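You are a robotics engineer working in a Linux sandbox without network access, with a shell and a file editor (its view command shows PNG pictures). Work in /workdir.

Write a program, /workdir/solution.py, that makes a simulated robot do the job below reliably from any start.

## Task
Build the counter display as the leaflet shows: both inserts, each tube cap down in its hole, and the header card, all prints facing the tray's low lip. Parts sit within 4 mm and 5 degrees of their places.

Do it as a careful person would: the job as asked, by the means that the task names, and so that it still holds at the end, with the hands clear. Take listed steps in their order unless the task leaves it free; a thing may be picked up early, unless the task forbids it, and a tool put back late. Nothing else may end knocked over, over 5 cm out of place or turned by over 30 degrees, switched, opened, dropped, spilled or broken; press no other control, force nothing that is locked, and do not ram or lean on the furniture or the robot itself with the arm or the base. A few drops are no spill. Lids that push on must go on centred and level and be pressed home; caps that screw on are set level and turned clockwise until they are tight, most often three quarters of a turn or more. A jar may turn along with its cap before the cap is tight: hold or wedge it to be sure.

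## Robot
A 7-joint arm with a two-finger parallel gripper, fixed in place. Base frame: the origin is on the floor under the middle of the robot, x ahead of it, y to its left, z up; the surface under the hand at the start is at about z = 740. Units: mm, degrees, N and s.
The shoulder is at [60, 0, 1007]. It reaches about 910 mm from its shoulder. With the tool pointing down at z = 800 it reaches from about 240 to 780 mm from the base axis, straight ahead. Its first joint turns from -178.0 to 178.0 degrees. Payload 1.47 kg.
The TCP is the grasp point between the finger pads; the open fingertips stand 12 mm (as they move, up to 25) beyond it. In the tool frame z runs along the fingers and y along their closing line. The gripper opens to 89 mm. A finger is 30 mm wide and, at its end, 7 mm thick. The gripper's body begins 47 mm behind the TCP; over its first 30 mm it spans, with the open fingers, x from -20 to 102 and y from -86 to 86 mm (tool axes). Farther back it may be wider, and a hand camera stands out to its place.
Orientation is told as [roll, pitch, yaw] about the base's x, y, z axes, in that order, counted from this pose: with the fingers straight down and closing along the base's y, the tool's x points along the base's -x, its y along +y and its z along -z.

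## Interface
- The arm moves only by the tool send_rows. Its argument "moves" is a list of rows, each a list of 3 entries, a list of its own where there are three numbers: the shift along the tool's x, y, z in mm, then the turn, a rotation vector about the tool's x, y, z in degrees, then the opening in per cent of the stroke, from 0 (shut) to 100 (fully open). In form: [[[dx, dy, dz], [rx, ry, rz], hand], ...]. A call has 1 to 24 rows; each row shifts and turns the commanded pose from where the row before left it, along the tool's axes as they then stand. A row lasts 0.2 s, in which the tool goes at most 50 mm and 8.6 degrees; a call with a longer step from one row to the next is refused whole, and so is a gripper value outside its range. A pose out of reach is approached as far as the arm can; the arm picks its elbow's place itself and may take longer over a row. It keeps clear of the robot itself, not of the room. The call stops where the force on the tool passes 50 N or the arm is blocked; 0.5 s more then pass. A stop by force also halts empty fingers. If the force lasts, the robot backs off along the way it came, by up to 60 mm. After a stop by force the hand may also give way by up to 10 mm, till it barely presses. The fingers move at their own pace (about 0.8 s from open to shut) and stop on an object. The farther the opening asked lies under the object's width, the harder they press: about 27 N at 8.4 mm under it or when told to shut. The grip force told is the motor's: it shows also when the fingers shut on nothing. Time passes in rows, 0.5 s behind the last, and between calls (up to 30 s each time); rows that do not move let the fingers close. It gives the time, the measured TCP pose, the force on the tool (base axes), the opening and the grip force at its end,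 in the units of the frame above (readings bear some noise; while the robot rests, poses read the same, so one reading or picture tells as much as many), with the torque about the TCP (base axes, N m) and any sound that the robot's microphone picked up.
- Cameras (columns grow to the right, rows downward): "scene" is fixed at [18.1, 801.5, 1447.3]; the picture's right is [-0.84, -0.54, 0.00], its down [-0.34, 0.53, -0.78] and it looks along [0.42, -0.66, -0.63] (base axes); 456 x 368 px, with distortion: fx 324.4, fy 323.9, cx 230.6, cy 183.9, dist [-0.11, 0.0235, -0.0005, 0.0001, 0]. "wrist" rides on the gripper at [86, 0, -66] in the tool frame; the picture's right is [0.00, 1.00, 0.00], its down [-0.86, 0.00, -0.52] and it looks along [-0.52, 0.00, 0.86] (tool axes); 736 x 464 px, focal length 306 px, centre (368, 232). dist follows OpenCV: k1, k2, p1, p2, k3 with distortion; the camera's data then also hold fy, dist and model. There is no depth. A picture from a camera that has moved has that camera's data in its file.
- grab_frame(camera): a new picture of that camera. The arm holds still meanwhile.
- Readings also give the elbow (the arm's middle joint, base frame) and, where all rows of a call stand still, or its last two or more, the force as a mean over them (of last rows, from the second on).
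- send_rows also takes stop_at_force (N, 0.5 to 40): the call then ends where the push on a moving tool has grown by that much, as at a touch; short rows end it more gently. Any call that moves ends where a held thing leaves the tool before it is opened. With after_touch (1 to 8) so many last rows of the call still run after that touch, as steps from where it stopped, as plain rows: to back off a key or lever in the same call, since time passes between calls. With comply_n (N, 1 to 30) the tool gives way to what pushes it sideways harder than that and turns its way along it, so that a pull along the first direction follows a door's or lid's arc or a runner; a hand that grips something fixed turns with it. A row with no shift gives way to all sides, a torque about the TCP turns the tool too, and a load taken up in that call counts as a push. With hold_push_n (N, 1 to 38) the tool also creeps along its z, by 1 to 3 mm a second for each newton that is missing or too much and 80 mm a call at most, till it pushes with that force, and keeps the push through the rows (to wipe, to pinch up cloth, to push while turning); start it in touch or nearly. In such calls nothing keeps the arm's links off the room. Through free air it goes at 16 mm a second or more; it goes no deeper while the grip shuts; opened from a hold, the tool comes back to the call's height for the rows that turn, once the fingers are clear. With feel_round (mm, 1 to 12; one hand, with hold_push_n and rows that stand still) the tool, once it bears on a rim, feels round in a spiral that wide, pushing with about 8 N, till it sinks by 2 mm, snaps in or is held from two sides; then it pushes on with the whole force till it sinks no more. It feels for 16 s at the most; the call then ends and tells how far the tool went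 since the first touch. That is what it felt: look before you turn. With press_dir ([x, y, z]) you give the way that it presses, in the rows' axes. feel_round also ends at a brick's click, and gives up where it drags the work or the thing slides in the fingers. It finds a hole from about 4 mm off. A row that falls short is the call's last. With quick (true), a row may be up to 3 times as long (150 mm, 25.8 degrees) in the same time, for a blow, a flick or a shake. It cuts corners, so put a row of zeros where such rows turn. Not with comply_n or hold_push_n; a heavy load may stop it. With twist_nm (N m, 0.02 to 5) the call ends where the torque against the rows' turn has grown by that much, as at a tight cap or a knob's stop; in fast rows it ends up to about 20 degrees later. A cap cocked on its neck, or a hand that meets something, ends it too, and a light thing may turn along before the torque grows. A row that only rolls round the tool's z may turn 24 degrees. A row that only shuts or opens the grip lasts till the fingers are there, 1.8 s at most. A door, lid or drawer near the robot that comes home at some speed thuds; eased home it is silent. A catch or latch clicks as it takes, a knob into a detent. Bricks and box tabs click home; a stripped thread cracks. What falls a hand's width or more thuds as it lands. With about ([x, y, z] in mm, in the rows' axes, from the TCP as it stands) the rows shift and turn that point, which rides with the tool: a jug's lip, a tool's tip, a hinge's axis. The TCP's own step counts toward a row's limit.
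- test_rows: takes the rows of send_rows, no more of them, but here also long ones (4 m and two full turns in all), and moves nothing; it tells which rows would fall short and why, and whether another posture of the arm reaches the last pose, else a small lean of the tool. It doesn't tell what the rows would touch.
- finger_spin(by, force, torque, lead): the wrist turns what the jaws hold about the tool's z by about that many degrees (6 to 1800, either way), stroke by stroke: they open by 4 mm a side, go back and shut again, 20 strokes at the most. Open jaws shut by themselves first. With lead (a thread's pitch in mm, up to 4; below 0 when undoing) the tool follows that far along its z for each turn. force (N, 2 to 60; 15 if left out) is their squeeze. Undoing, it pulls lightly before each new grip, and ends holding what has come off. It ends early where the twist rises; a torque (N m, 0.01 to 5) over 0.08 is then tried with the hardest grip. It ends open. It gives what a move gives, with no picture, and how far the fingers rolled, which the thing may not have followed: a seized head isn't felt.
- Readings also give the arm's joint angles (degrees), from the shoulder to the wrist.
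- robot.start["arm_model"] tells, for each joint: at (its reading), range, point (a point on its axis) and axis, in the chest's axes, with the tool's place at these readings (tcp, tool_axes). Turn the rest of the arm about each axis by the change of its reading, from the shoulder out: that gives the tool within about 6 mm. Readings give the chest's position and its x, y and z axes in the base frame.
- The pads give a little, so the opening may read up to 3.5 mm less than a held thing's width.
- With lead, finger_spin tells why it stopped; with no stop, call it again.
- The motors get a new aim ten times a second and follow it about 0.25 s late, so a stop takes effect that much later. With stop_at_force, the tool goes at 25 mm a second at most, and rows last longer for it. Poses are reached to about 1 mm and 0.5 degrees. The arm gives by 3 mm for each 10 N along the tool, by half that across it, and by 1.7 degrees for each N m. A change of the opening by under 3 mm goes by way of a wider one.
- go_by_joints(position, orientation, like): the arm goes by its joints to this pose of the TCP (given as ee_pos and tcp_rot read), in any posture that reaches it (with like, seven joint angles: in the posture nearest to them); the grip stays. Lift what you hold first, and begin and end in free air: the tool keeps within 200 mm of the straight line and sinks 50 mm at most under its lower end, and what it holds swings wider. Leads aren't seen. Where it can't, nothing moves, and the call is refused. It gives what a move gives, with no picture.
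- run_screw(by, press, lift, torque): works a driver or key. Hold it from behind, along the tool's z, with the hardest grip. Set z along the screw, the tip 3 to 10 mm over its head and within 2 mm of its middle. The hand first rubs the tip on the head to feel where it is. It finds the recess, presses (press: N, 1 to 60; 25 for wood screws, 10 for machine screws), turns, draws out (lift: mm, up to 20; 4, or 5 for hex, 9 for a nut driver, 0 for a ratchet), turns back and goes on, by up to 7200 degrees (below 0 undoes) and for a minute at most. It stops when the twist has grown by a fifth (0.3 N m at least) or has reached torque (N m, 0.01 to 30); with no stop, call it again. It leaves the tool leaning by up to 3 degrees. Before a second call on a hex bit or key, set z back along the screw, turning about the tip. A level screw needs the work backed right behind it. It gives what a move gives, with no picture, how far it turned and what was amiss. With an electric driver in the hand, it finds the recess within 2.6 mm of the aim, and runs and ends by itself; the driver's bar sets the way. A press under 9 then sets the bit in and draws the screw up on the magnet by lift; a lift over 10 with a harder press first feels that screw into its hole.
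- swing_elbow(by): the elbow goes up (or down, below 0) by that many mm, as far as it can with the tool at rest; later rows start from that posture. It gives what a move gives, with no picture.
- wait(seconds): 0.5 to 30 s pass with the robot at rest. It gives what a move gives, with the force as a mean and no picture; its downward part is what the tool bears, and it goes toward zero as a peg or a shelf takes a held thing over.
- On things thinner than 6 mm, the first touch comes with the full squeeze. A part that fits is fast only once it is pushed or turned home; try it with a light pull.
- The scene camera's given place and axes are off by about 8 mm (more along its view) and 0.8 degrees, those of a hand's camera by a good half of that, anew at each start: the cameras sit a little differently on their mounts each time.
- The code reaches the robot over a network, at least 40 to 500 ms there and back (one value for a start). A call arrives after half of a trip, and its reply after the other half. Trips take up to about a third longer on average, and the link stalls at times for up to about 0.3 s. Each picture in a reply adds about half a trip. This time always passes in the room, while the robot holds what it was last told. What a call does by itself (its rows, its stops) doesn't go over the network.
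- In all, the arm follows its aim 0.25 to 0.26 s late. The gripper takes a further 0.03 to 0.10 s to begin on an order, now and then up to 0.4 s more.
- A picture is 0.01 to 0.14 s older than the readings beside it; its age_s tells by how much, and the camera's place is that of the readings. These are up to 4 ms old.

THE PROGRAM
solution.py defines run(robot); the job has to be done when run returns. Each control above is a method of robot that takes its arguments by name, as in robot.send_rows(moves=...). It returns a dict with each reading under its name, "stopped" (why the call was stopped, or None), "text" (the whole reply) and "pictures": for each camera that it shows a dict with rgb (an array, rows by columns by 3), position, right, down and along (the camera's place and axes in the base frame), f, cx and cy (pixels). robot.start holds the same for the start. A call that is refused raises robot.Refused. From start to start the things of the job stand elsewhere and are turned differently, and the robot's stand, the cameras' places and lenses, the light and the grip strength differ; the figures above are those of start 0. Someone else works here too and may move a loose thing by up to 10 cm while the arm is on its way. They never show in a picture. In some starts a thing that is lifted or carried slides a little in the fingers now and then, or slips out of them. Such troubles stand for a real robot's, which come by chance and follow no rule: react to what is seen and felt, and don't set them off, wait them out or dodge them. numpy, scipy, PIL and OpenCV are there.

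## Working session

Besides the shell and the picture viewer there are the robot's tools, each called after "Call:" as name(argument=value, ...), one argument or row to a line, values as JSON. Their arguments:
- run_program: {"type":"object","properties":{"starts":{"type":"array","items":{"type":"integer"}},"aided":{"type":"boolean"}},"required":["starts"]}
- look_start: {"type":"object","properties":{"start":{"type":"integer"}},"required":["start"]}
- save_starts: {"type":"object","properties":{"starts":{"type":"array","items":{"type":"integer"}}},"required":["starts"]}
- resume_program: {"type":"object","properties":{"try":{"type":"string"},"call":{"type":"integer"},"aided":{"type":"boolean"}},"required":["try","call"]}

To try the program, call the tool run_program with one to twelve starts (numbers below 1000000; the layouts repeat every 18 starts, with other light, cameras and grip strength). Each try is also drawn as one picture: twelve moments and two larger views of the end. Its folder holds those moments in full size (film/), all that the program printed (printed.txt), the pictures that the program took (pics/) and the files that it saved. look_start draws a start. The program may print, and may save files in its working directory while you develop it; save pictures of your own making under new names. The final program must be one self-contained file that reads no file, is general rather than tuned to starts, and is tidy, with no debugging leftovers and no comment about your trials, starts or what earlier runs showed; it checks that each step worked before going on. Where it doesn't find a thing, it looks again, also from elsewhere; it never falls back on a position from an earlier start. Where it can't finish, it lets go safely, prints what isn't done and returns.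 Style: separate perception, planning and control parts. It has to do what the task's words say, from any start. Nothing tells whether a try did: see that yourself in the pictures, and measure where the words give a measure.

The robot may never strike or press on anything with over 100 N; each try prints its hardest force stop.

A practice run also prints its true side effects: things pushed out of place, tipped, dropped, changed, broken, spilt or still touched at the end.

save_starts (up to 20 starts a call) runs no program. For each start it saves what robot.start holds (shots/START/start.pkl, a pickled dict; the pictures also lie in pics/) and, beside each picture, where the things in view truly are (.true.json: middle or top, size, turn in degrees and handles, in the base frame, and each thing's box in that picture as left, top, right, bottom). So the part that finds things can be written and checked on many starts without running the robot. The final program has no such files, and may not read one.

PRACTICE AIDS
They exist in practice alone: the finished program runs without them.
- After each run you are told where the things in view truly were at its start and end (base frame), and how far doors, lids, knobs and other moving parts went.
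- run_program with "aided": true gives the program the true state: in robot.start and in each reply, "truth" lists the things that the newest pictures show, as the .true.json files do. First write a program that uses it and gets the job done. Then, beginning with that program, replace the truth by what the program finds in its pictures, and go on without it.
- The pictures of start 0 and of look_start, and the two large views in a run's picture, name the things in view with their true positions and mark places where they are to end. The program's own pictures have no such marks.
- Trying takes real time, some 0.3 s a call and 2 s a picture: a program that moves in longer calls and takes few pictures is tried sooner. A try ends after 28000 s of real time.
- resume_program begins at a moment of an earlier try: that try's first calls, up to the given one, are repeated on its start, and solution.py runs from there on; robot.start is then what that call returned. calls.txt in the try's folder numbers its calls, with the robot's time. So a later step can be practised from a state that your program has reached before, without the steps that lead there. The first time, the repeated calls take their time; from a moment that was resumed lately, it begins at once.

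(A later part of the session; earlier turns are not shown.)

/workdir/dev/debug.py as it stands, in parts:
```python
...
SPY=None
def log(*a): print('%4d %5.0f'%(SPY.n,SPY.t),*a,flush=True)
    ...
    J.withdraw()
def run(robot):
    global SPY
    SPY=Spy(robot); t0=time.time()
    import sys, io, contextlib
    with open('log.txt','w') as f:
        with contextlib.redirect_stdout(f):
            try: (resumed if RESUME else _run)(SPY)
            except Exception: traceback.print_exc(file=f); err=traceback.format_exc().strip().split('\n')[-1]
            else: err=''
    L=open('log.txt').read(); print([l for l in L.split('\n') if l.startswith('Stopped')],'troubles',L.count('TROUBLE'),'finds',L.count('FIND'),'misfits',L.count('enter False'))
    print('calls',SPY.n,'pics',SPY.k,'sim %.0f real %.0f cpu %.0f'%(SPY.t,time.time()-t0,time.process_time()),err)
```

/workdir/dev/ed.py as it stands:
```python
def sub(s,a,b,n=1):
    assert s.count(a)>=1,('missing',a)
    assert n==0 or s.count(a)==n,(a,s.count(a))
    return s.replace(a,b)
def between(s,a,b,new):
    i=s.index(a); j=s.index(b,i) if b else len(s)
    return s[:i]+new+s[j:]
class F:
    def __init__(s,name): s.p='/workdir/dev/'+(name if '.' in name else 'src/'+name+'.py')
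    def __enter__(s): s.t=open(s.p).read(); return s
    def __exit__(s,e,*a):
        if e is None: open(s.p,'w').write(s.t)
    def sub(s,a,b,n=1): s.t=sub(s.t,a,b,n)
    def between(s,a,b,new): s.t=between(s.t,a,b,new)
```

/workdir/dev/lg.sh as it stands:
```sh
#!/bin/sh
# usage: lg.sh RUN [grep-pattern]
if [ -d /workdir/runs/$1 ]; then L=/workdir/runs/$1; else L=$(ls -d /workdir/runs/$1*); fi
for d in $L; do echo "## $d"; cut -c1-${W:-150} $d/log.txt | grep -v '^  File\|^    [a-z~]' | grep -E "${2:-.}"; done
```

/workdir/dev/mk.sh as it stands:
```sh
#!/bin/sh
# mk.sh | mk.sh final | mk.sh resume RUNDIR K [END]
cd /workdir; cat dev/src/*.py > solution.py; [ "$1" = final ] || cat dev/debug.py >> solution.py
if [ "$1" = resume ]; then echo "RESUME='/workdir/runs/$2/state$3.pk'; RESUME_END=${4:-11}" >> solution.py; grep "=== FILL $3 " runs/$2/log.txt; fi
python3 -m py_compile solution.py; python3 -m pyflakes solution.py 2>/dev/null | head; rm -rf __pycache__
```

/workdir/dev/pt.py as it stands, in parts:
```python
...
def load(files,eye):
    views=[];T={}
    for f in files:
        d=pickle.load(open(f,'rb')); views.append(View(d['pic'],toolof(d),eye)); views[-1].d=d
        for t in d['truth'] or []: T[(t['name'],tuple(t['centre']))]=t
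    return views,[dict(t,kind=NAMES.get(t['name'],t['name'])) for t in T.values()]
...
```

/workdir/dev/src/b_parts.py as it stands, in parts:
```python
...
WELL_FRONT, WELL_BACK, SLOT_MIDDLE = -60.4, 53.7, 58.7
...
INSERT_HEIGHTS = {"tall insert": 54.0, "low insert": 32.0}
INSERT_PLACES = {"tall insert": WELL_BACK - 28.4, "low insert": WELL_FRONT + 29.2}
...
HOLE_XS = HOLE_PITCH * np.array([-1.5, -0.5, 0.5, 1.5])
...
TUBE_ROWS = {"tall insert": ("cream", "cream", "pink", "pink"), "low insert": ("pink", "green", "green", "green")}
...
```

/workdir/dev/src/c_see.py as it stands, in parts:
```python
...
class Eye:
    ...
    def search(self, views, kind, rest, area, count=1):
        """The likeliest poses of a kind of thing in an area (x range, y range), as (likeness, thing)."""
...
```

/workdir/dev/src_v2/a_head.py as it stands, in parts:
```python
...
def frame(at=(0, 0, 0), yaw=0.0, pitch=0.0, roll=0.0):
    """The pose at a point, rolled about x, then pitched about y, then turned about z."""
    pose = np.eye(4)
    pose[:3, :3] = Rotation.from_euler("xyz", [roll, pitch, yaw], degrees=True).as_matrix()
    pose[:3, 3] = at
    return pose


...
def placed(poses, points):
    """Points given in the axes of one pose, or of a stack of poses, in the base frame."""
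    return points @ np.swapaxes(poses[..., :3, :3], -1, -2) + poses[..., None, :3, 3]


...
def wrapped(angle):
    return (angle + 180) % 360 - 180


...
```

```bash
cd /workdir; cat > /tmp/e.py <<'EOF'
exec(open('/workdir/dev/ed.py').read())
with F('debug.py') as f:
    f.sub("def run(robot):\n","""def endcheck():
    T=SPY.truth; tr=[t for t in T if t['kind']=='tray']
    if not tr: return 'no truth'
    P=frame((*tr[0]['centre'][:2],740),tr[0]['yaw']); want=[('card',(0,SLOT_MIDDLE,104))]
    for k,y in INSERT_PLACES.items():
        want+=[(k,(0,y,4+INSERT_HEIGHTS[k]/2))]+[(c+' tube',(x,y,4+INSERT_HEIGHTS[k]-18+50)) for c,x in zip(TUBE_ROWS[k],HOLE_XS)]
    out=[]
    for k,p in want:
        p=placed(P,np.array([p],float))[0]; c=[t for t in T if t['kind']==k]
        if not c: out.append((99,99,99)); continue
        t=min(c,key=lambda t:np.linalg.norm(t['centre']-p)); dy=wrapped(t['yaw']-tr[0]['yaw'])
        if 'insert' in k: dy=(dy+90)%180-90
        out.append((np.linalg.norm(t['centre']-p),abs(dy),t.get('tilt',0)))
    out=np.array(out); return 'END card %s rest %s'%(out[0].round(1).tolist(),out[1:].max(0).round(1).tolist())
def run(robot):
""")
    f.sub("time.process_time()),err)","time.process_time()),err,endcheck())")
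EOF
python3 /tmp/e.py; dev/mk.sh; cp -r dev/src dev/src_v3
```

```text
(no output)
```

Call:
run_program(
  starts=[36,41,42,43,44],
  aided=true,
)

```text
start 36: the program ran to its end; ended at 1210 s after 720 calls; force stops 0; side effects: none; picture: runs/025_start36/film.png
truly, at the start (base frame, mm): display tray middle [526.0, 145.0, 759.0], turned 89.0 degrees; tall display insert middle [532.0, 418.0, 767.0], turned 97.0 degrees; low display insert middle [425.0, 373.0, 756.0], turned -92.0 degrees; header card middle [622.0, -160.0, 848.0], turned -130.0 degrees; body cream travel tube middle [368.0, 531.0, 748.0], turned -82.0 degrees; body cream travel tube middle [312.0, -141.0, 748.0], turned -85.0 degrees; foot balm travel tube middle [309.0, 340.0, 748.0], turned -90.0 degrees; foot balm travel tube middle [406.0, -322.0, 748.0], turned -64.0 degrees; foot balm travel tube middle [370.0, -8.0, 748.0], turned -85.0 degrees; hand cream travel tube middle [321.0, 442.0, 748.0], turned -92.0 degrees; hand cream travel tube middle [323.0, -220.0, 748.0], turned -78.0 degrees; hand cream travel tube middle [288.0, 200.0, 748.0], turned -103.0 degrees
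truly, at the end (base frame, mm): display tray middle [527.0, 145.0, 759.0], turned 89.0 degrees; tall display insert middle [501.0, 144.0, 771.0], turned 89.0 degrees; low display insert middle [558.0, 142.0, 760.0], turned -91.0 degrees; header card middle [465.0, 147.0, 844.0], turned 89.0 degrees; body cream travel tube middle [501.0, 122.0, 830.0], turned 88.0 degrees; body cream travel tube middle [499.0, 74.0, 830.0], turned 88.0 degrees; foot balm travel tube middle [502.0, 215.0, 830.0], turned 87.0 degrees; foot balm travel tube middle [557.0, 72.0, 808.0], turned 89.0 degrees; foot balm travel tube middle [502.0, 168.0, 830.0], turned 88.0 degrees; hand cream travel tube middle [559.0, 167.0, 808.0], turned 89.0 degrees; hand cream travel tube middle [560.0, 213.0, 808.0], turned 89.0 degrees; hand cream travel tube middle [558.0, 118.0, 808.0], turned 88.0 degrees; display leaflet middle [749.0, 293.0, 873.0], turned -81.0 degrees
[] troubles 5 finds 4 misfits 0
calls 720 pics 92 sim 1210 real 711 cpu 73  END card [3.4, 0.0, 2.0] rest [3.0, 2.0, 0.0]

start 41: the program ran to its end; ended at 1074 s after 678 calls; force stops 0; side effects: none; picture: runs/025_start41/film.png
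truly, at the start (base frame, mm): display tray middle [498.0, 141.0, 759.0], turned -28.0 degrees; tall display insert middle [578.0, 474.0, 767.0], turned -84.0 degrees; low display insert middle [476.0, 383.0, 756.0], turned -96.0 degrees; header card middle [494.0, -116.0, 848.0], turned -90.0 degrees; body cream travel tube middle [369.0, 535.0, 748.0], turned -96.0 degrees; body cream travel tube middle [366.0, -88.0, 748.0], turned -85.0 degrees; foot balm travel tube middle [363.0, 383.0, 748.0], turned -87.0 degrees; foot balm travel tube middle [427.0, -285.0, 748.0], turned -108.0 degrees; foot balm travel tube middle [361.0, -9.0, 748.0], turned -95.0 degrees; hand cream travel tube middle [345.0, 464.0, 748.0], turned -104.0 degrees; hand cream travel tube middle [352.0, -198.0, 748.0], turned -92.0 degrees; hand cream travel tube middle [338.0, 295.0, 748.0], turned -110.0 degrees; slotted block middle [497.0, -116.0, 757.0], turned -90.0 degrees
truly, at the end (base frame, mm): display tray middle [499.0, 142.0, 759.0], turned -28.0 degrees; tall display insert middle [512.0, 165.0, 771.0], turned -28.0 degrees; low display insert middle [483.0, 114.0, 760.0], turned 152.0 degrees; header card middle [525.0, 191.0, 844.0], turned -28.0 degrees; body cream travel tube middle [491.0, 175.0, 830.0], turned -28.0 degrees; body cream travel tube middle [449.0, 197.0, 830.0], turned -28.0 degrees; foot balm travel tube middle [575.0, 131.0, 830.0], turned -28.0 degrees; foot balm travel tube middle [422.0, 147.0, 808.0], turned -28.0 degrees; foot balm travel tube middle [533.0, 153.0, 830.0], turned -28.0 degrees; hand cream travel tube middle [546.0, 81.0, 808.0], turned -28.0 degrees; hand cream travel tube middle [503.0, 103.0, 808.0], turned -28.0 degrees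; hand cream travel tube middle [462.0, 125.0, 808.0], turned -28.0 degrees; display leaflet middle [773.0, 399.0, 873.0], turned -86.0 degrees
[] troubles 3 finds 3 misfits 0
calls 678 pics 84 sim 1074 real 664 cpu 87  END card [3.2, 0.0, 2.0] rest [2.1, 0.0, 0.0]

start 42: the program ran to its end; ended at 786 s after 508 calls; force stops 0; side effects: none; picture: runs/025_start42/film.png
truly, at the start (base frame, mm): display tray middle [559.0, 149.0, 759.0], turned -112.0 degrees; tall display insert middle [601.0, 387.0, 767.0], turned 115.0 degrees; low display insert middle [464.0, 401.0, 756.0], turned -105.0 degrees; header card middle [464.0, -135.0, 848.0], turned -90.0 degrees; body cream travel tube middle [432.0, 573.0, 748.0], turned -88.0 degrees; body cream travel tube middle [346.0, -87.0, 748.0], turned -99.0 degrees; foot balm travel tube middle [318.0, 378.0, 748.0], turned -97.0 degrees; foot balm travel tube middle [348.0, -266.0, 748.0], turned -90.0 degrees; foot balm travel tube middle [326.0, 96.0, 748.0], turned -121.0 degrees; hand cream travel tube middle [322.0, 469.0, 748.0], turned -77.0 degrees; hand cream travel tube middle [359.0, -182.0, 748.0], turned -92.0 degrees; hand cream travel tube middle [317.0, 218.0, 748.0], turned -105.0 degrees; slotted block middle [467.0, -135.0, 757.0], turned -90.0 degrees
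truly, at the end (base frame, mm): display tray middle [513.0, 100.0, 759.0], turned -113.0 degrees; tall display insert middle [537.0, 89.0, 771.0], turned 67.0 degrees; low display insert middle [485.0, 112.0, 760.0], turned -114.0 degrees; header card middle [464.0, -135.0, 848.0], turned -90.0 degrees; body cream travel tube middle [564.0, 155.0, 830.0], turned -113.0 degrees; body cream travel tube middle [546.0, 112.0, 830.0], turned -113.0 degrees; foot balm travel tube middle [318.0, 378.0, 748.0], turned -97.0 degrees; foot balm travel tube middle [528.0, 69.0, 830.0], turned -113.0 degrees; foot balm travel tube middle [509.0, 25.0, 830.0], turned -113.0 degrees; hand cream travel tube middle [322.0, 469.0, 748.0], turned -77.0 degrees; hand cream travel tube middle [341.0, -180.0, 748.0], turned -32.0 degrees; hand cream travel tube middle [456.0, 48.0, 808.0], turned -113.0 degrees; slotted block middle [467.0, -135.0, 757.0], turned -90.0 degrees
['Stopped: there is no place for the green tube. Not done: green tube, green tube, pink tube, card.'] troubles 2 finds 1 misfits 0
calls 508 pics 62 sim 786 real 501 cpu 82  END card [235.8, 23.0, 2.0] rest [111.5, 1.0, 0.0]

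start 43: the program ran to its end; ended at 814 s after 484 calls; force stops 0; side effects: none; picture: runs/025_start43/film.png
truly, at the start (base frame, mm): display tray middle [526.0, 82.0, 759.0], turned 164.0 degrees; tall display insert middle [601.0, 305.0, 767.0], turned -88.0 degrees; low display insert middle [554.0, 538.0, 756.0], turned 98.0 degrees; header card middle [716.0, -153.0, 848.0], turned -91.0 degrees; body cream travel tube middle [405.0, 515.0, 748.0], turned -86.0 degrees; body cream travel tube middle [434.0, -144.0, 748.0], turned -82.0 degrees; foot balm travel tube middle [424.0, 338.0, 748.0], turned -84.0 degrees; foot balm travel tube middle [431.0, -293.0, 748.0], turned -89.0 degrees; foot balm travel tube middle [404.0, -64.0, 748.0], turned -96.0 degrees; hand cream travel tube middle [412.0, 424.0, 748.0], turned -87.0 degrees; hand cream travel tube middle [414.0, -231.0, 748.0], turned -92.0 degrees; hand cream travel tube middle [444.0, 235.0, 748.0], turned -90.0 degrees
truly, at the end (base frame, mm): display tray middle [527.0, 80.0, 759.0], turned 164.0 degrees; tall display insert middle [520.0, 55.0, 771.0], turned 164.0 degrees; low display insert middle [535.0, 109.0, 760.0], turned 164.0 degrees; header card middle [716.0, -153.0, 848.0], turned -91.0 degrees; body cream travel tube middle [588.0, 34.0, 830.0], turned 163.0 degrees; body cream travel tube middle [543.0, 48.0, 830.0], turned 164.0 degrees; foot balm travel tube middle [497.0, 61.0, 830.0], turned 163.0 degrees; foot balm travel tube middle [431.0, -293.0, 748.0], turned -89.0 degrees; foot balm travel tube middle [452.0, 74.0, 830.0], turned 164.0 degrees; hand cream travel tube middle [412.0, 424.0, 748.0], turned -87.0 degrees; hand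 cream travel tube middle [414.0, -231.0, 748.0], turned -92.0 degrees; hand cream travel tube middle [479.0, 280.0, 748.0], turned -77.0 degrees
['Stopped: there is no place for the green tube. Not done: green tube, green tube, green tube, pink tube, card.'] troubles 4 finds 4 misfits 0
calls 484 pics 67 sim 814 real 471 cpu 63  END card [270.7, 105.0, 2.0] rest [195.4, 118.0, 100.0]

start 44: the program ran to its end; ended at 1314 s after 867 calls; force stops 0; side effects: none; picture: runs/025_start44/film.png
truly, at the start (base frame, mm): display tray middle [660.0, 84.0, 759.0], turned 88.0 degrees; tall display insert middle [740.0, 408.0, 767.0], turned 88.0 degrees; low display insert middle [650.0, 321.0, 756.0], turned 99.0 degrees; header card middle [717.0, -153.0, 848.0], turned -83.0 degrees; body cream travel tube middle [571.0, 477.0, 748.0], turned -106.0 degrees; body cream travel tube middle [554.0, -135.0, 748.0], turned -97.0 degrees; foot balm travel tube middle [506.0, 339.0, 748.0], turned -94.0 degrees; foot balm travel tube middle [504.0, -318.0, 748.0], turned -116.0 degrees; foot balm travel tube middle [516.0, 63.0, 748.0], turned -91.0 degrees; hand cream travel tube middle [509.0, 400.0, 748.0], turned -92.0 degrees; hand cream travel tube middle [592.0, -217.0, 748.0], turned -60.0 degrees; hand cream travel tube middle [508.0, 213.0, 748.0], turned -118.0 degrees
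truly, at the end (base frame, mm): display tray middle [659.0, 84.0, 759.0], turned 88.0 degrees; tall display insert middle [633.0, 85.0, 771.0], turned -92.0 degrees; low display insert middle [690.0, 82.0, 760.0], turned 88.0 degrees; header card middle [597.0, 87.0, 844.0], turned 88.0 degrees; body cream travel tube middle [632.0, 62.0, 830.0], turned 88.0 degrees; body cream travel tube middle [631.0, 15.0, 830.0], turned 88.0 degrees; foot balm travel tube middle [635.0, 155.0, 830.0], turned 88.0 degrees; foot balm travel tube middle [687.0, 13.0, 808.0], turned 88.0 degrees; foot balm travel tube middle [633.0, 109.0, 830.0], turned 88.0 degrees; hand cream travel tube middle [693.0, 153.0, 808.0], turned 88.0 degrees; hand cream travel tube middle [689.0, 60.0, 808.0], turned 88.0 degrees; hand cream travel tube middle [690.0, 105.0, 808.0], turned 88.0 degrees; slotted block middle [720.0, -153.0, 757.0], turned -83.0 degrees
[] troubles 7 finds 7 misfits 0
calls 867 pics 112 sim 1314 real 818 cpu 128  END card [3.5, 0.0, 2.0] rest [1.7, 0.0, 0.0]
```

```bash
cd /workdir; W=210 dev/lg.sh 025_start42 | tail -22; W=210 dev/lg.sh 025_start43 | tail -32
```

```text
 443   671   took w 30.3
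 447   679   hold p056 True 0.77 [ 0.2 -0.2 -0.4 -0.5 -0.1 -0.2] err [-0.   0.3 -0.2  0. ] tilt 1 w 30.3
 450   684    stop: stopped in row 7: the force on the [350.3, 236.7, 786.4] [-0.8, -0.6, 0.7] [-0.01, 0.0, 0.02] w 30.3
 452   686 take green tube upright [366.  220.6 790.4] -> built [457.4  47.7 808.4] top cost 0/0/9
 458   696   refit p057 green tube True 0.83 moved [ 1.1 -0.1 -0.4] err [ 0.1  0.6  0.4 -0.1] tilt 0
 463   702   took w 6.0
 467   707   hold p058 True 0.87 [ 0.7  0.6  0.   0.4 -1.1 -0. ] err [0.  1.  0.4 0.5] tilt 0 w 6.0
 467   707   display p058 True (np.int64(207), np.float64(0.8)) moved [0.7 0.2] [-0.  -0.1  0.4 -0.4] [-0.3  0.4  0.4 -0.5] [0.3 0.3 0.4 0.4]
 483   723   dips True [-0.   0.4 -4.3] n 16 [-0.3, -0.5, -0.2] [-0.02, -0.01, -0.04]
 484   725    stop: stopped in row 8: the force on the [456.0, 46.5, 867.1] [1.2, 0.2, 0.6] [-0.04, -0.02, 0.02] w 6.0
 484   725   bottoms True 0.1
 484   725   enter True at [-0.1 -0.7  0.1] [1.2, 0.2, 0.6] [-0.04, -0.02, 0.02]
 488   728   display p059 True (np.int64(244), np.float64(0.93)) moved [-0.2  0.2] [-0.2  0.1  0.4 -0.4] [-0.5  0.5  0.4 -0.4] [0.1 0.4 0.4 0.5]
 488   728   confirm True err [ 0.9 -0.2  0.4 -0.5] tilt 0
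 488   728 === FILL 7 green tube [23.5  0.  14. ]
 488   728 take green tube lying [ 358.8 -182.2  748.4] -> lying [ 341.  -179.4  748.4] flanks cost 0/9/143
 494   748   refit p060 green tube True 0.92 moved [0.6 0.2 0.1] err [ 0.4  0.1  0.4 -0.2] tilt 98
 499   755   took w 30.1
 503   759   hold p061 True 0.52 [ -0.1 -13.8   9.4  -9.9  -0.1   0.3] err [ 5.   8.4  4.5 -1.2] tilt 98 w 30.1
 503   759   TROUBLE the way of the green tube has changed
Stopped: there is no place for the green tube. Not done: green tube, green tube, pink tube, card.
 506   771    stop: stopped in row 22: the force on th [334.9, -190.2, 767.0] [-0.2, 0.0, 0.8] [0.06, 0.0, -0.02] w 30.1
 384   629   display p053 True (np.int64(312), np.float64(0.73)) moved [ 0.1 -0. ] [ 0.1 -0.1  0.5 -0.5] [ 0.1 -0.3  0.5 -0.4] [ 0.4 -0.9  0.5 -0.3]
 400   647   dips True [ 0.1  0.1 -5.3] n 16 [0.3, -0.4, -0.7] [0.0, -0.04, 0.01]
 401   650    stop: stopped in row 7: the force on the [587.4, 35.3, 889.2] [-0.1, 0.3, 1.3] [0.0, 0.02, 0.0] w 6.1
 401   650   bottoms True 0.1
 401   650   enter True at [ 0.3 -0.2  0.1] [-0.1, 0.3, 1.3] [0.0, 0.02, 0.0]
 405   653   display p054 True (np.int64(266), np.float64(0.75)) moved [-0.2  0.2] [-0.1  0.1  0.5 -0.5] [-0.2 -0.2  0.5 -0.4] [ 0.1 -0.8  0.5 -0.3]
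 405   653   confirm True err [-0.5  1.   0.5  0.6] tilt 0
 405   653 === FILL 6 green tube [70.5  0.  14. ]
 405   653 take green tube lying [444.2 234.8 748.5] -> upright [452.4 280.8 790.5] flanks cost 2/0/51
 410   660   refit p055 green tube True 0.86 moved [ 0.1  0.2 -0.2] err [ 0.3 -0.2  0.5  0. ] tilt 98
 415   668   took w 30.6
 416   671    stop: stopped in row 8: the held thing left the tool; the commanded pose is now the measured one [411.3, 199.9, 822.4] [-1.0, 0.2, -1.0] [-0.03, -0.07, 0.05] w 20.0
 416   671   TROUBLE the arm was stopped
 418   675 FIND green tube [412.6 198.5 748.5]
 434   704   display p059 True (np.int64(432), np.float64(0.95)) moved [-0.1 -0.2] [-0.1 -0.2  0.5 -0.5] [-0.2  0.1  0.5 -0.4] [-0.3 -0.2  0.5 -0.3]
 434   704   found True lying [425.1 172.6 748.5] err [ 0.1  0.6  0.5 -0.2] tilt 98
 434   704 take green tube lying [425.1 172.6 748.5] -> lying [452.4 280.8 748.5] flanks cost 112/0/77
 439   720   refit p060 green tube True 0.70 moved [ 0.2  0.  -0.2] err [ 0.4  0.5  0.5 -0.4] tilt 98
 444   727   took w 14.8
 445   729    stop: stopped in row 1: the held thing left the tool; the commanded pose is now the measured one [391.9, 143.6, 841.2] [-0.3, 0.2, 0.1] [-0.02, -0.02, 0.0] w 14.8
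 445   729   TROUBLE the arm was stopped
 447   733 FIND green tube [392.1 143.7 748.5]
 462   758    REFUSED go_by_joints it found no way there; nothing moved
 465   761   display p064 True (np.int64(462), np.float64(0.88)) moved [0.3 0.2] [ 0.1  0.   0.5 -0.4] [-0.  -0.1  0.5 -0.3] [-0.4 -0.4  0.5 -0.2]
 465   761   found True lying [427.7 170.1 748.5] err [-0.3  0.1  0.5 -0. ] tilt 98
 465   761 take green tube lying [427.7 170.1 748.5] -> lying [477.4 280.8 748.5] flanks cost 112/0/75
 470   774   refit p065 green tube True 0.72 moved [ 0.1  0.6 -0. ] err [-0.2  0.6  0.5 -0. ] tilt 98
 475   782   took w 25.3
 479   786   hold p066 True 0.94 [-2.  -3.1  1.6 -4.3  2.  -0.5] err [0.4 0.1 1.1 0.1] tilt 100 w 24.7
 479   786   TROUBLE the way of the green tube has changed
Stopped: there is no place for the green tube. Not done: green tube, green tube, green tube, pink tube, card.
 482   799    stop: stopped in row 22: the force on th [432.8, 272.5, 770.5] [0.7, 0.2, 0.5] [0.01, -0.04, -0.01] w 24.7
```

```bash
cd /workdir; W=170 dev/lg.sh 025 'TROUBLE|FIND|found|SOUND|MISSED|DRAG|REFUSED|SHORT'
```

```text
## /workdir/runs/025_start36
 117   199    SOUND ['heard: thud']
 117   199   TROUBLE the arm was stopped
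 119   203 FIND cream tube [ 438.9 -144.4  748.5]
 136   238   found True lying [468.9 -95.1 748.5] err [-0.1 -0.1  0.5 -0.1] tilt 98
 367   620   TROUBLE the arm was stopped
 369   624 FIND pink tube [ 527.1 -155.6  748.5]
 389   663   found True upright [ 483.9 -241.4  790.5] err [-0.1 -0.4  0.5 -2.7] tilt 0
 400   679   TROUBLE the arm was stopped
 402   683 FIND pink tube [ 485.  -241.   748.5]
 418   711   found True lying [ 456.9 -176.8  748.5] err [-0.1  0.2  0.5 -0.3] tilt 98
 504   858   TROUBLE the arm was stopped
 506   862 FIND green tube [336.8 200.9 748.5]
 521   892    REFUSED go_by_joints it found no way there; nothing moved
 524   894   found True upright [337.3 202.1 790.5] err [ 0.3  0.1  0.5 -2.5] tilt 0
 567   969   SHORT 8 [np.float64(8.0), np.float64(7.0), np.float64(7.0), np.float64(7.0), np.float64(8.0), np.float64(9.0), np.float64(11.0), np.float64(12.0)] [  24.3   
 569   972   SHORT 4 [np.float64(41.0), np.float64(26.0), np.float64(12.0), np.float64(13.0)] [  20.3   54.1    5.5   78.8   49.6   97.7 -140.3] time_s: 971.8
 569   972   TROUBLE the arm was stopped
## /workdir/runs/025_start41
 135   225   TROUBLE the arm was stopped
 137   230 FIND cream tube [ 625.7 -130.1  748.4]
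 153   257   found True lying [ 635.3 -137.9  748.4] err [-0.7  0.1  0.4 -0. ] tilt 98
 167   284   TROUBLE the cream tube has left the fingers
 169   287 FIND cream tube [ 624.7 -151.7  748.4]
 185   317   found True upright [ 633.3 -138.4  790.4] err [0.3 0.6 0.4 0.1] tilt 0
 461   736    SOUND ['heard: thud']
 461   736   TROUBLE the arm was stopped
 463   740 FIND green tube [367.2 324.6 748.4]
 479   769   found True lying [495.  307.1 748.4] err [-0.   0.1  0.4 -0.3] tilt 98
## /workdir/runs/025_start42
  62   108   TROUBLE the display is not where it was
  73   124 FIND tray [558.  148.9 759.4]
  89   149   found True upright [510.9 100.1 759.4] err [-0.1  0.1  0.4 -0.3] tilt 0
 503   759   TROUBLE the way of the green tube has changed
## /workdir/runs/025_start43
 111   182 FIND low insert [536.1 110.9 756.5]
 127   210   found True askew [537.2 111.8 773.7] err [ 0.2 -0.2 -0.3 -0. ] tilt 13
 332   536   TROUBLE the arm was stopped
 334   540 FIND cream tube [403.9 514.2 748.5]
 351   570   found True lying [406.1 527.4 748.5] err [0.1 0.4 0.5 0.2] tilt 98
 416   671   TROUBLE the arm was stopped
 418   675 FIND green tube [412.6 198.5 748.5]
 434   704   found True lying [425.1 172.6 748.5] err [ 0.1  0.6  0.5 -0.2] tilt 98
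 445   729   TROUBLE the arm was stopped
 447   733 FIND green tube [392.1 143.7 748.5]
 462   758    REFUSED go_by_joints it found no way there; nothing moved
 465   761   found True lying [427.7 170.1 748.5] err [-0.3  0.1  0.5 -0. ] tilt 98
 479   786   TROUBLE the way of the green tube has changed
## /workdir/runs/025_start44
 398   585   TROUBLE the arm was stopped
 400   589 FIND pink tube [ 555.3 -109.8  748.5]
 416   614   found True lying [612.6 -99.1 748.5] err [-0.4 -0.1  0.5  0.6] tilt 98
 446   668   TROUBLE the arm was stopped
 448   672 FIND pink tube [553.1 -86.4 748.5]
 464   697   found True lying [555.5 -86.8 748.5] err [-0.5  0.2  0.5  0. ] tilt 98
 474   717   TROUBLE the arm was stopped
 476   721 FIND pink tube [554.9 -86.2 748.5]
 492   746   found True lying [558.7 -88.2 748.5] err [-0.3 -0.2  0.5  0.2] tilt 98
 567   854   TROUBLE the arm was stopped
 569   856 FIND green tube [ 579.6 -237.5  748.5]
 586   883   found True lying [ 582.1 -229.3  748.5] err [-0.9 -0.3  0.5 -0.4] tilt 98
 597   904   TROUBLE the arm was stopped
 599   908 FIND green tube [ 526.8 -225.6  748.5]
 615   934   found True lying [ 562.2 -210.4  748.5] err [ 0.2  0.6  0.5 -0.1] tilt 98
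 626   954   TROUBLE the arm was stopped
 628   958 FIND green tube [ 559.7 -210.5  748.5]
 644   984   found True lying [ 563.2 -207.4  748.5] err [ 0.2 -0.4  0.5 -0.3] tilt 98
 719  1094   TROUBLE the arm was stopped
 721  1098 FIND green tube [539.1 263.2 748.5]
 737  1123   found True lying [550.  267.  748.5] err [-0.   0.   0.5  0.2] tilt 98
```

```bash
cd /workdir; W=200 dev/lg.sh 025_start44 | awk '($1>=380 && $1<=520) || ($1>=555 && $1<=665) || ($1>=705 && $1<=755)' | grep -v 'display p\|dips\|bottoms\|enter\|confirm' | sed 's/stopped in row/row/; s/; the commanded pose is now the measured one//'
```

```text
 382   563   hold p047 True 0.95 [-0.   0.2  1.9 -0.   0.   0.2] err [-0.9 -0.9 -0.5  0.6] tilt 1 w 30.2
 385   567    stop: row 7: the force on the [544.8, -132.0, 784.5] [0.1, 0.5, 0.0] [0.01, -0.04, -0.02] w 30.2
 387   570 take pink tube upright [ 554.1 -112.2  790.5] -> built [687.3  12.9 808.5] top cost 0/0/13
 392   579   refit p048 pink tube True 0.78 moved [1.3 2.2 3.8] err [0.4 1.  0.5 3.9] tilt 0
 397   584   took w 0.0
 398   585    stop: row 1: the held thing left the tool [555.2, -109.9, 894.2] [-0.9, -0.3, 0.3] [0.01, -0.02, -0.01] w 0.0
 398   585   TROUBLE the arm was stopped
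 400   589 FIND pink tube [ 555.3 -109.8  748.5]
 416   614   found True lying [612.6 -99.1 748.5] err [-0.4 -0.1  0.5  0.6] tilt 98
 416   614 take pink tube lying [612.6 -99.1 748.5] -> lying [554.1 -87.2 748.5] flanks cost 15/0/82
 421   636   refit p053 pink tube True 0.75 moved [-0.1  0.1 -0.1] err [-0.5 -0.   0.5  0.5] tilt 98
 426   643   took w 29.3
 430   648   hold p054 True 0.80 [ 0.  -2.7  0.2 -2.3 -0.  -0. ] err [ 0.3 -0.6  0.9 -0.5] tilt 98 w 29.3
 433   652    stop: row 7: the force on the [537.5, -76.4, 768.9] [0.4, -0.5, 1.3] [-0.07, -0.05, -0.01] w 29.3
 435   654 take pink tube lying [554.1 -87.2 748.5] -> upright [ 554.1 -112.2  790.5] flanks cost 2/0/54
 440   660   refit p055 pink tube True 0.93 moved [-0.1  0.3 -0. ] err [-0.1  0.1  0.5 -0.4] tilt 98
 445   667   took w 20.0
 446   668    stop: row 1: the held thing left the tool [553.1, -86.2, 840.1] [0.0, 0.3, -0.2] [-0.01, -0.02, -0.03] w 20.0
 446   668   TROUBLE the arm was stopped
 448   672 FIND pink tube [553.1 -86.4 748.5]
 464   697   found True lying [555.5 -86.8 748.5] err [-0.5  0.2  0.5  0. ] tilt 98
 464   697 take pink tube lying [555.5 -86.8 748.5] -> upright [ 554.1 -112.2  790.5] flanks cost 2/0/55
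 469   710   refit p060 pink tube True 0.93 moved [-0.1  0.1  0. ] err [-0.7  0.3  0.5  0. ] tilt 98
 474   717    stop: row 4: the held thing left the tool [554.9, -86.2, 841.6] [-0.8, -0.2, 0.6] [-0.02, 0.01, -0.01] w 19.8
 474   717   TROUBLE the arm was stopped
 476   721 FIND pink tube [554.9 -86.2 748.5]
 492   746   found True lying [558.7 -88.2 748.5] err [-0.3 -0.2  0.5  0.2] tilt 98
 492   746 take pink tube lying [558.7 -88.2 748.5] -> upright [ 554.1 -112.2  790.5] flanks cost 2/0/55
 497   758   refit p065 pink tube True 0.92 moved [ 0.1 -0.2 -0. ] err [-0.2 -0.4  0.5  0.2] tilt 98
 502   765   took w 30.5
 507   773   hold p066 True 0.93 [-0.1 -0.8 -0.3 -0.5  0.1  0. ] err [-0.1 -0.1 -0.5  0.3] tilt 0 w 30.5
 510   778    stop: row 7: the force on the [542.6, -130.8, 786.6] [-0.3, 0.2, -0.1] [-0.02, -0.02, 0.02] w 30.5
 512   781 take pink tube upright [ 554.1 -112.2  790.5] -> built [687.3  12.9 808.5] top cost 0/0/14
 518   790   refit p067 pink tube True 0.78 moved [1.6 1.2 3.5] err [0.7 1.  0.5 3.8] tilt 0
 555   839    stop: row 7: the force on the [573.2, -248.0, 766.0] [-0.4, 0.9, 0.2] [0.01, -0.02, 0.01] w 29.9
 557   842 take green tube lying [ 579.1 -237.2  748.5] -> upright [ 579.1 -237.2  790.5] flanks cost 2/0/34
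 562   847   refit p072 green tube True 0.86 moved [ 0.5  0.1 -0.2] err [-0.3 -0.2  0.5  0.3] tilt 98
 567   854    stop: row 4: the held thing left the tool [579.7, -237.6, 841.1] [-0.8, -0.3, 0.1] [0.02, 0.02, 0.02] w 20.5
 567   854   TROUBLE the arm was stopped
 569   856    stop: row 1: the held thing left the tool [579.5, -237.6, 840.8] [0.4, 0.1, 0.4] [-0.01, 0.01, -0.02] w 20.5
 569   856 FIND green tube [ 579.6 -237.5  748.5]
 586   883   found True lying [ 582.1 -229.3  748.5] err [-0.9 -0.3  0.5 -0.4] tilt 98
 586   883 take green tube lying [ 582.1 -229.3  748.5] -> upright [ 579.1 -237.2  790.5] flanks cost 2/0/35
 591   895   refit p077 green tube True 0.89 moved [ 0.3 -0.5  0.1] err [-0.7 -0.8  0.5 -0.3] tilt 98
 596   902   took w 30.2
 597   904    stop: row 7: the held thing left the tool [525.0, -229.3, 828.8] [-1.1, -2.2, 0.2] [0.2, -0.09, -0.13] w 20.4
 597   904   TROUBLE the arm was stopped
 599   908 FIND green tube [ 526.8 -225.6  748.5]
 615   934   found True lying [ 562.2 -210.4  748.5] err [ 0.2  0.6  0.5 -0.1] tilt 98
 615   934 take green tube lying [ 562.2 -210.4  748.5] -> upright [ 554.1 -212.2  790.5] flanks cost 2/0/37
 620   946   refit p082 green tube True 0.89 moved [-0.3 -0.2 -0. ] err [-0.1  0.3  0.5 -0.1] tilt 98
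 625   953   took w 27.8
 626   954    stop: row 2: the held thing left the tool [559.2, -211.4, 838.1] [-0.4, -0.7, 0.6] [0.05, -0.04, -0.04] w 20.5
 626   954   TROUBLE the arm was stopped
 628   958 FIND green tube [ 559.7 -210.5  748.5]
 644   984   found True lying [ 563.2 -207.4  748.5] err [ 0.2 -0.4  0.5 -0.3] tilt 98
 644   984 take green tube lying [ 563.2 -207.4  748.5] -> upright [ 554.1 -212.2  790.5] flanks cost 21/0/39
 649   995   refit p087 green tube True 0.85 moved [ 0.  -0.   0.1] err [ 0.2 -0.3  0.5 -0.1] tilt 98
 654  1002   took w 31.7
 658  1009   hold p088 True 0.90 [-0.1 -0.3 -0.6 -0.4  0.1 -0.1] err [-0.  -0.9 -1.2 -0.5] tilt 1 w 31.7
 661  1014    stop: row 7: the force on the [544.9, -232.9, 793.3] [0.5, 0.0, -0.4] [0.01, 0.01, 0.0] w 31.7
 663  1016 take green tube upright [ 554.1 -212.2  790.5] -> built [689.   59.9 808.5] top cost 0/0/14
 707  1079    stop: row 7: the force on the [516.7, 262.2, 766.5] [0.0, -0.3, 0.1] [0.02, -0.04, -0.02] w 29.9
 709  1081 take green tube lying [529.1 262.8 748.5] -> upright [529.1 262.8 790.5] flanks cost 12/0/53
 714  1086   refit p094 green tube True 0.90 moved [-0.1 -0.3  0.1] err [-1.  -0.4  0.5  0.5] tilt 98
 719  1094    stop: row 4: the held thing left the tool [539.1, 263.2, 840.7] [-0.3, -0.6, 0.8] [0.0, -0.01, -0.04] w 21.6
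 719  1094   TROUBLE the arm was stopped
 721  1098 FIND green tube [539.1 263.2 748.5]
 737  1123   found True lying [550.  267.  748.5] err [-0.   0.   0.5  0.2] tilt 98
 737  1123 take green tube lying [550.  267.  748.5] -> upright [554.1 287.8 790.5] flanks cost 2/0/67
 742  1136   refit p099 green tube True 0.89 moved [ 0.1 -0.1 -0.1] err [ 0.1 -0.2  0.5  0.1] tilt 98
 747  1142   took w 30.3
 751  1151   hold p100 True 0.94 [-0.1 -0.6 -0.7 -0.4  0.1 -0.1] err [-1.   0.  -0.2  0. ] tilt 0 w 30.3
 754  1155    stop: row 7: the force on the [534.1, 296.9, 786.9] [-0.3, 0.2, 1.3] [0.01, 0.02, 0.01] w 30.3
```

```bash
cd /workdir; grep -n "def shifting_grasps" -A22 dev/src/e_plan.py; W=330 dev/lg.sh 025_start36 | awk '($1>=560 && $1<=600)' | sed 's/np.float64//g' | cut -c1-260; W=200 dev/lg.sh 025_start43 | awk '($1>=85 && $1<=160)'
```

```text
307:def shifting_grasps(tube, table, leans=(0, 10, -10)):
308-    """Grasps with which a lying tube can be laid elsewhere; they lean only where the tube is round."""
309-    return [flank_grasp(tube, table, side, tilt, along, lean, abs(tilt) + abs(along - 2) + 8 * abs(lean))
310-            for side in (0, 180) for tilt in (0, 15, -15, 30, -30, -45) for along in (2, -15, -30)
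311-            for lean in leans if along == -30 or not lean]
312-
313-
314-def loose_grasps(tube):
315-    """Grasps across the axis of a tube that rests askew; upright ones, where the tube is round, come first."""
316-    grasps = []
317-    for yaw, slant in [(0, 0), *itertools.product(range(0, 360, 30), (15, 30, 45))]:
318-        approach = -frame(yaw=yaw, pitch=slant)[:3, 2]
319-        for side, height, depth in itertools.product((1, -1), (12, 25, 45, 70, 88), (10, 6)):
320-            across = side * unit(np.cross(approach, tube.pose[:3, 2]))
321-            width, widest = (2 * np.linalg.norm(tube_section(height + np.array(both(span))).T * (across @ tube.pose[:3, :2]),
322-                                                axis=1).max() for span in (10, 25))
323-            pose = frame(placed(tube.pose, np.array([[0, 0, height]]))[0] + (depth - fingertip(width)) * approach)
324-            pose[:3, :3] = np.c_[np.cross(across, approach), across, approach]
325-            hold = inverse(pose) @ tube.pose
326-            if placed(hold, tube.shape.corners)[:, 2].min() > -40:
327-                cost = slant + 0.6 * abs(height - 25) + 5 * (10 - depth)
328-                grasps.append(Grasp(pose, hold, width, widest + 12, widest + 20, cost, "anyhow"))
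329-    return grasps
 564   963   hold p073 True 0.94 [-0.1 -0.1 -1.5 -0.5  0.2 -0.2] err [-0.   0.6 -0.7 -0.3] tilt 0 w 32.0
 567   969   SHORT 8 [(8.0), (7.0), (7.0), (7.0), (8.0), (9.0), (11.0), (12.0)] [  24.3   52.8    6.3   85.7   52.3   90.4 -143.9] time_s: 968.9
 569   972   SHORT 4 [(41.0), (26.0), (12.0), (13.0)] [  20.3   54.1    5.5   78.8   49.6   97.7 -140.3] time_s: 971.8
 569   972   TROUBLE the arm was stopped
 599  1020 take green tube upright [362.1 427.8 790.5] -> built [559.  166.1 808.5] top cost 0/0/12
  91   155   hold p016 True 0.82 [-0.9 -0.  -0.4  0.5  0.4  0.2] err [-0.   0.4 -0.1 -0.1] tilt 0 w 55.1
  91   155   took w 55.1
  95   161   hold p017 True 0.81 [-0.5  0.  -0.4 -0.   0.1  0.1] err [-0.6 -0.2 -0.7  0.1] tilt 0 w 55.1
  95   161   display p017 True (np.int64(144), np.float64(0.65)) moved [ 0.4 -0.4] [ 0.3 -0.1  0.5 -0.2] [ 0.6 -0.3  0.5 -0.2]
 102   170   enter True at [ 0.5 -8.4 24.5] [-0.2, 0.5, 0.1] [-0.01, 0.01, 0.03]
 108   180    stop: stopped in row 11: the force on th [536.4, 113.0, 819.7] [-0.4, -0.3, 0.6] [-0.01, 0.03, -0.01] w 19.7
 108   180   bottoms False 18.3
 111   182   refit p018 low insert False 0.25 moved [0. 0. 0.] err [ -1.1  -1.6 -13.5  -0.3] tilt 13
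 111   182   display p018 True (np.int64(286), np.float64(0.46)) moved [ 0.1 -0.9] [ 0.3 -0.   0.5 -0.3] [ 0.4  0.2  0.5 -0.4] [ -1.1  -1.6 -13.5  -0.3]
 111   182   refit p018 low insert False 0.25 moved [0. 0. 0.] err [ -1.1  -1.6 -13.5  -0.3] tilt 13
 111   182   confirm False None
 111   182 FIND low insert [536.1 110.9 756.5]
 127   210   display p022 True (np.int64(271), np.float64(0.74)) moved [-0.5 -0.1] [-0.2 -0.1  0.5 -0.2] [-0.1  0.1  0.5 -0.3]
 127   210   found True askew [537.2 111.8 773.7] err [ 0.2 -0.2 -0.3 -0. ] tilt 13
 127   210 take low insert askew [537.2 111.8 773.7] -> upright [577.4 305.8 756.5] top cost 132/0/63
 132   229   refit p023 low insert True 0.88 moved [-0.1  0.2  0. ] err [ 0.2  0.   0.1 -0. ] tilt 13
 139   238   hold p024 True 0.73 [-0.9  0.8 -1.2 -0.1 -0.2  0.2] err [-1.  -0.3 -0.3  0.2] tilt 13 w 59.1
 139   238   took w 59.1
 143   244   hold p025 True 0.79 [ 0.1 -0.4  0.2 -0.6  0.2  0.1] err [-0.9  1.1 -0.6  0.2] tilt 0 w 59.1
 146   249    stop: stopped in row 6: the force on the [597.4, 247.6, 777.5] [-0.2, -0.2, 0.6] [-0.01, 0.02, 0.03] w 59.1
 148   251 take low insert upright [577.4 305.8 756.5] -> built [535.5 110.9 760.5] top cost 0/0/12
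 152   255   refit p026 low insert True 0.93 moved [ 0.2 -1.2  0. ] err [-0.5 -0.3  0.5  0. ] tilt 0
 159   264   hold p027 True 0.86 [-0.  -0.  -0.8 -0.   0.3 -0.2] err [-0.4  0.6 -0.3 -0. ] tilt 0 w 55.1
 159   264   took w 55.1
```

```bash
cd /workdir; cat > dev/slips.py <<'EOF'
import glob,re,sys,collections
tot=collections.Counter(); 
for d in sorted(glob.glob('/workdir/runs/0*')):
    if int(d.split('/')[-1][:3])<int(sys.argv[1]): continue
    try: L=open(d+'/log.txt').read().split('\n')
    except: continue
    cur=None; ev=[]; n=collections.Counter()
    for l in L:
        m=re.match(r'\s*(\d+)\s+(\d+) (.*)',l)
        if not m: continue
        t=int(m[2]); s=m[3].strip()
        if s.startswith('take '):
            k=s.split(); typ=('insert' if 'insert' in s else 'card' if 'card' in s else 'flank' if k[3]!='upright' else 'crimp'); cur=[typ,None,False]; n[typ]+=1
        elif s.startswith('refit') and cur and cur[1] is None: cur[1]=t
        elif cur and not cur[2] and ('left the' in s): cur[2]=True; ev.append('%s@%d'%(cur[0],t-cur[1]-5)); n[cur[0]+' out']+=1
        elif s.startswith('hold') and cur:
            v=[float(x) for x in re.search(r'\[(.*?)\]',s)[1].split()]
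            if max(map(abs,v[:3]))>3.5: ev.append('(%s slide %d)'%(cur[0],max(map(abs,v[:3]))))
    print(d.split('/')[-1],sum(v for k,v in n.items() if 'out' not in k),*ev)
    if any('@' in e for e in ev): tot+=n
print(tot)
EOF
python3 dev/slips.py 20; grep -A12 "^ 567 " runs/025_start36/log.txt | cut -c1-400 | sed 's/np.float64//g' | head -30; grep -E "^56[4-9] " runs/025_start36/calls.txt
```

```text
020_start16 12 (insert slide 3) insert@140
021_start1 5 (insert slide 3) (insert slide 4) insert@86
021_start16 24 (insert slide 5) insert@3 (insert slide 4) (crimp slide 4)
022_start16 26 (flank slide 5) (flank slide 4) flank@10 (crimp slide 4) flank@4 card@4
023_start1 21 crimp@5 flank@4
023_start38 23
023_start39 21
023_start40 19 (insert slide 6) crimp@2 crimp@5 crimp@5
024_start1 26 (flank slide 5) crimp@4 (flank slide 22) crimp@5
024_start40 22 (flank slide 5) flank@10 crimp@4
025_start36 24 flank@9 crimp@5 crimp@4 crimp@5
025_start41 25 flank@5 flank@11 (flank slide 3) flank@9
025_start42 18 (flank slide 13)
025_start43 16 (insert slide 4) (flank slide 11) flank@5 flank@6 flank@4
025_start44 33 (flank slide 5) crimp@1 flank@3 flank@2 flank@2 flank@4 flank@3 flank@3 (card slide 4)
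Counter({'flank': 117, 'crimp': 86, 'insert': 43, 'flank out': 17, 'crimp out': 11, 'card': 7, 'insert out': 3, 'card out': 1})
 567   969   SHORT 8 [(8.0), (7.0), (7.0), (7.0), (8.0), (9.0), (11.0), (12.0)] [  24.3   52.8    6.3   85.7   52.3   90.4 -143.9] time_s: 968.9
ee_pos: [387.7, 418.5, 800.9]
tcp_rot: [4.7, 70.6, -27.6]
wrist_force: [0.1, 0.6, -0.5]
torque: [-0.05, -0.02, 0.03]
width: 32.0
grip_force: 24.5
joint angles: [24.3, 52.8, 6.3, 85.7, 52.3, 90.4, -143.9]
elbow: [299.8, 114.3, 1142.9]
joints allow a turn about the tool's z of: [320.0, -
 569   972   SHORT 4 [(41.0), (26.0), (12.0), (13.0)] [  20.3   54.1    5.5   78.8   49.6   97.7 -140.3] time_s: 971.8
ee_pos: [426.9, 387.2, 827.4]
tcp_rot: [0.6, 71.3, -31.5]
564 964.5 s go_by_joints
565 966.5 s send_rows
566 968.9 s send_rows
567 970.2 s send_rows
568 971.8 s send_rows
569 973.0 s wait
```

```bash
cd /workdir; grep -A22 "^ 567 " runs/025_start36/log.txt | tail -12 | cut -c1-300; W=200 dev/lg.sh 025_start36 | awk '($1>=545 && $1<=610)' | grep -v SHORT; W=200 dev/lg.sh 022_start16 | grep -B6 -A22 "take card" | tail -24; python3 - <<'EOF'
import pickle,numpy as np
d=pickle.load(open('/workdir/runs/025_start36/state8.pk','rb'))
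for k,p,r in d['things']: print(k,r,p[:3,3].round())
EOF
```

```text
ee_pos: [426.9, 387.2, 827.4]
tcp_rot: [0.6, 71.3, -31.5]
wrist_force: [0.0, 0.3, -0.2]
torque: [0.03, -0.03, -0.05]
width: 51.7
grip_force: 0.1
joint angles: [20.3, 54.1, 5.5, 78.8, 49.6, 97.7, -140.3]
elbow: [311.1, 99.8, 1138.2]
joints allow a turn about the tool's z of: [320.0, -40
 569   972   TROUBLE the arm was stopped
 599  1020 take green tube upright [362.1 427.8 790.5] -> built [559.  166.1 808.5] top cost 0/0/12
 604  1028   refit p081 green tube True 0.74 moved [6.3 3.7 2.8] err [-0.6  0.5  0.5  2.4] tilt 0
 545   932    stop: stopped in row 6: the force on the [558.2, 115.6, 872.8] [0.2, -0.1, 0.2] [-0.03, -0.01, 0.01] w 4.4
 545   932   bottoms True 5.8
 545   932   enter True at [-0.1  0.6  5.8] [0.2, -0.1, 0.2] [-0.03, -0.01, 0.01]
 549   936   display p071 True (np.int64(291), np.float64(0.92)) moved [ 0.3 -1.1] [ 0.7 -0.8  0.5 -0.3] [-0.1 -0.7  0.5 -0.2] [ 0.4 -0.4  0.5 -0.5]
 549   936   confirm True err [0.9 1.1 0.5 0.5] tilt 0
 549   936 === FILL 8 green tube [23.5  0.  14. ]
 549   936 take green tube lying [321.  442.3 748.5] -> upright [362.1 427.8 790.5] flanks cost 12/0/39
 554   945   refit p072 green tube True 0.79 moved [-0.1 -0.3 -0.2] err [-0.1 -0.1  0.5 -0.5] tilt 98
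 559   953   took w 32.0
 564   963   hold p073 True 0.94 [-0.1 -0.1 -1.5 -0.5  0.2 -0.2] err [-0.   0.6 -0.7 -0.3] tilt 0 w 32.0
 569   972   TROUBLE the arm was stopped
 599  1020 take green tube upright [362.1 427.8 790.5] -> built [559.  166.1 808.5] top cost 0/0/12
 604  1028   refit p081 green tube True 0.74 moved [6.3 3.7 2.8] err [-0.6  0.5  0.5  2.4] tilt 0
 609  1035   took w 6.2
 596   914 FIND card [ 684.9 -237.6  848.3]
 637   976   found True upright [ 685.2 -220.2  848.2] err [ 0.2 -0.2  0.2  0.5] tilt 3
 637   976 take card upright [ 685.2 -220.2  848.2] -> built [675.2  33.8 844.4] cost 10/0/8
 642   986   refit p083 card True 0.43 moved [ 0.8  0.6 -1.2] err [ 1.2  0.6  0.2 -0.7] tilt 3
 647   992   took w 2.9
 653  1002   hold p084 True 0.86 [-0.4  0.6  0.1  0.2 -0.   0. ] err [ 0.1  0.4  0.4 -0.1] tilt 0 w 2.9
 653  1002   refit p084 tray True 0.64 moved [ 0.7 -0.5 -0.1] err [ 0.1 -0.4  0.4 -0.1] tilt 0
 665  1016   dips True [ 0.  -0.  -4.7] n 12 [-0.4, 0.4, 0.2] [0.0, 0.01, -0.03]
 669  1022    stop: stopped in row 7: the force on the [701.3, 34.6, 953.6] [0.0, -0.4, 1.6] [-0.01, 0.09, 0.02] w 2.9
 669  1022   bottoms True 6.8
 669  1022   enter True at [-0.1 -0.1  6.8] [0.0, -0.4, 1.6] [-0.01, 0.09, 0.02]
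 673  1025   refit p085 tray True 0.64 moved [ 0.1  0.8 -0.5] err [ 0.2  0.4  0.4 -0.5] tilt 0
 673  1025   refit p085 card True 0.47 moved [ 1.6 -0.6  0.4] err [ 2.1 -1.   0.4 -0.1] tilt 2
 673  1025   confirm True err [ 2.1 -1.   0.4 -0.1] tilt 2
 674  1029   SHORT 6 [np.float64(42.0), np.float64(28.0), np.float64(15.0), np.float64(1.0), np.float64(12.0), np.float64(26.0)] [  3.   51.4   0.3  21.8  -0.4 106.7   0.3] time_s: 1028.8
ee_pos: [702.6, 34.5, 1074.7]
tcp_rot: [0.1, 0.0, -177.2]
wrist_force: [-0.4, 0.3, -0.3]
torque: [0.02, 0.02, 0.0]
width: 21.9
grip_force: 0.0
joint angles: [3.0, 51.4, 0.3, 21.8, -0.4, 106.7, 0.3]
elbow: [323.3, 13.8, 1150.8]
out of reach, approached as far as the arm can: row 5 (row
leaflet upright [653. 276. 740.]
tin upright [ 815. -362.  740.]
card upright [ 625. -162.  748.]
tray upright [527. 144. 740.]
tall insert built [501. 144. 744.]
low insert built [558. 143. 744.]
cream tube built [499.  73. 780.]
cream tube built [500. 120. 780.]
pink tube built [501. 167. 780.]
pink tube built [502. 214. 780.]
pink tube built [557.  72. 758.]
green tube built [558. 119. 758.]
green tube lying [ 274. -231.  755.]
green tube lying [271. 444. 755.]
block upright [ 625. -162.  740.]
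```

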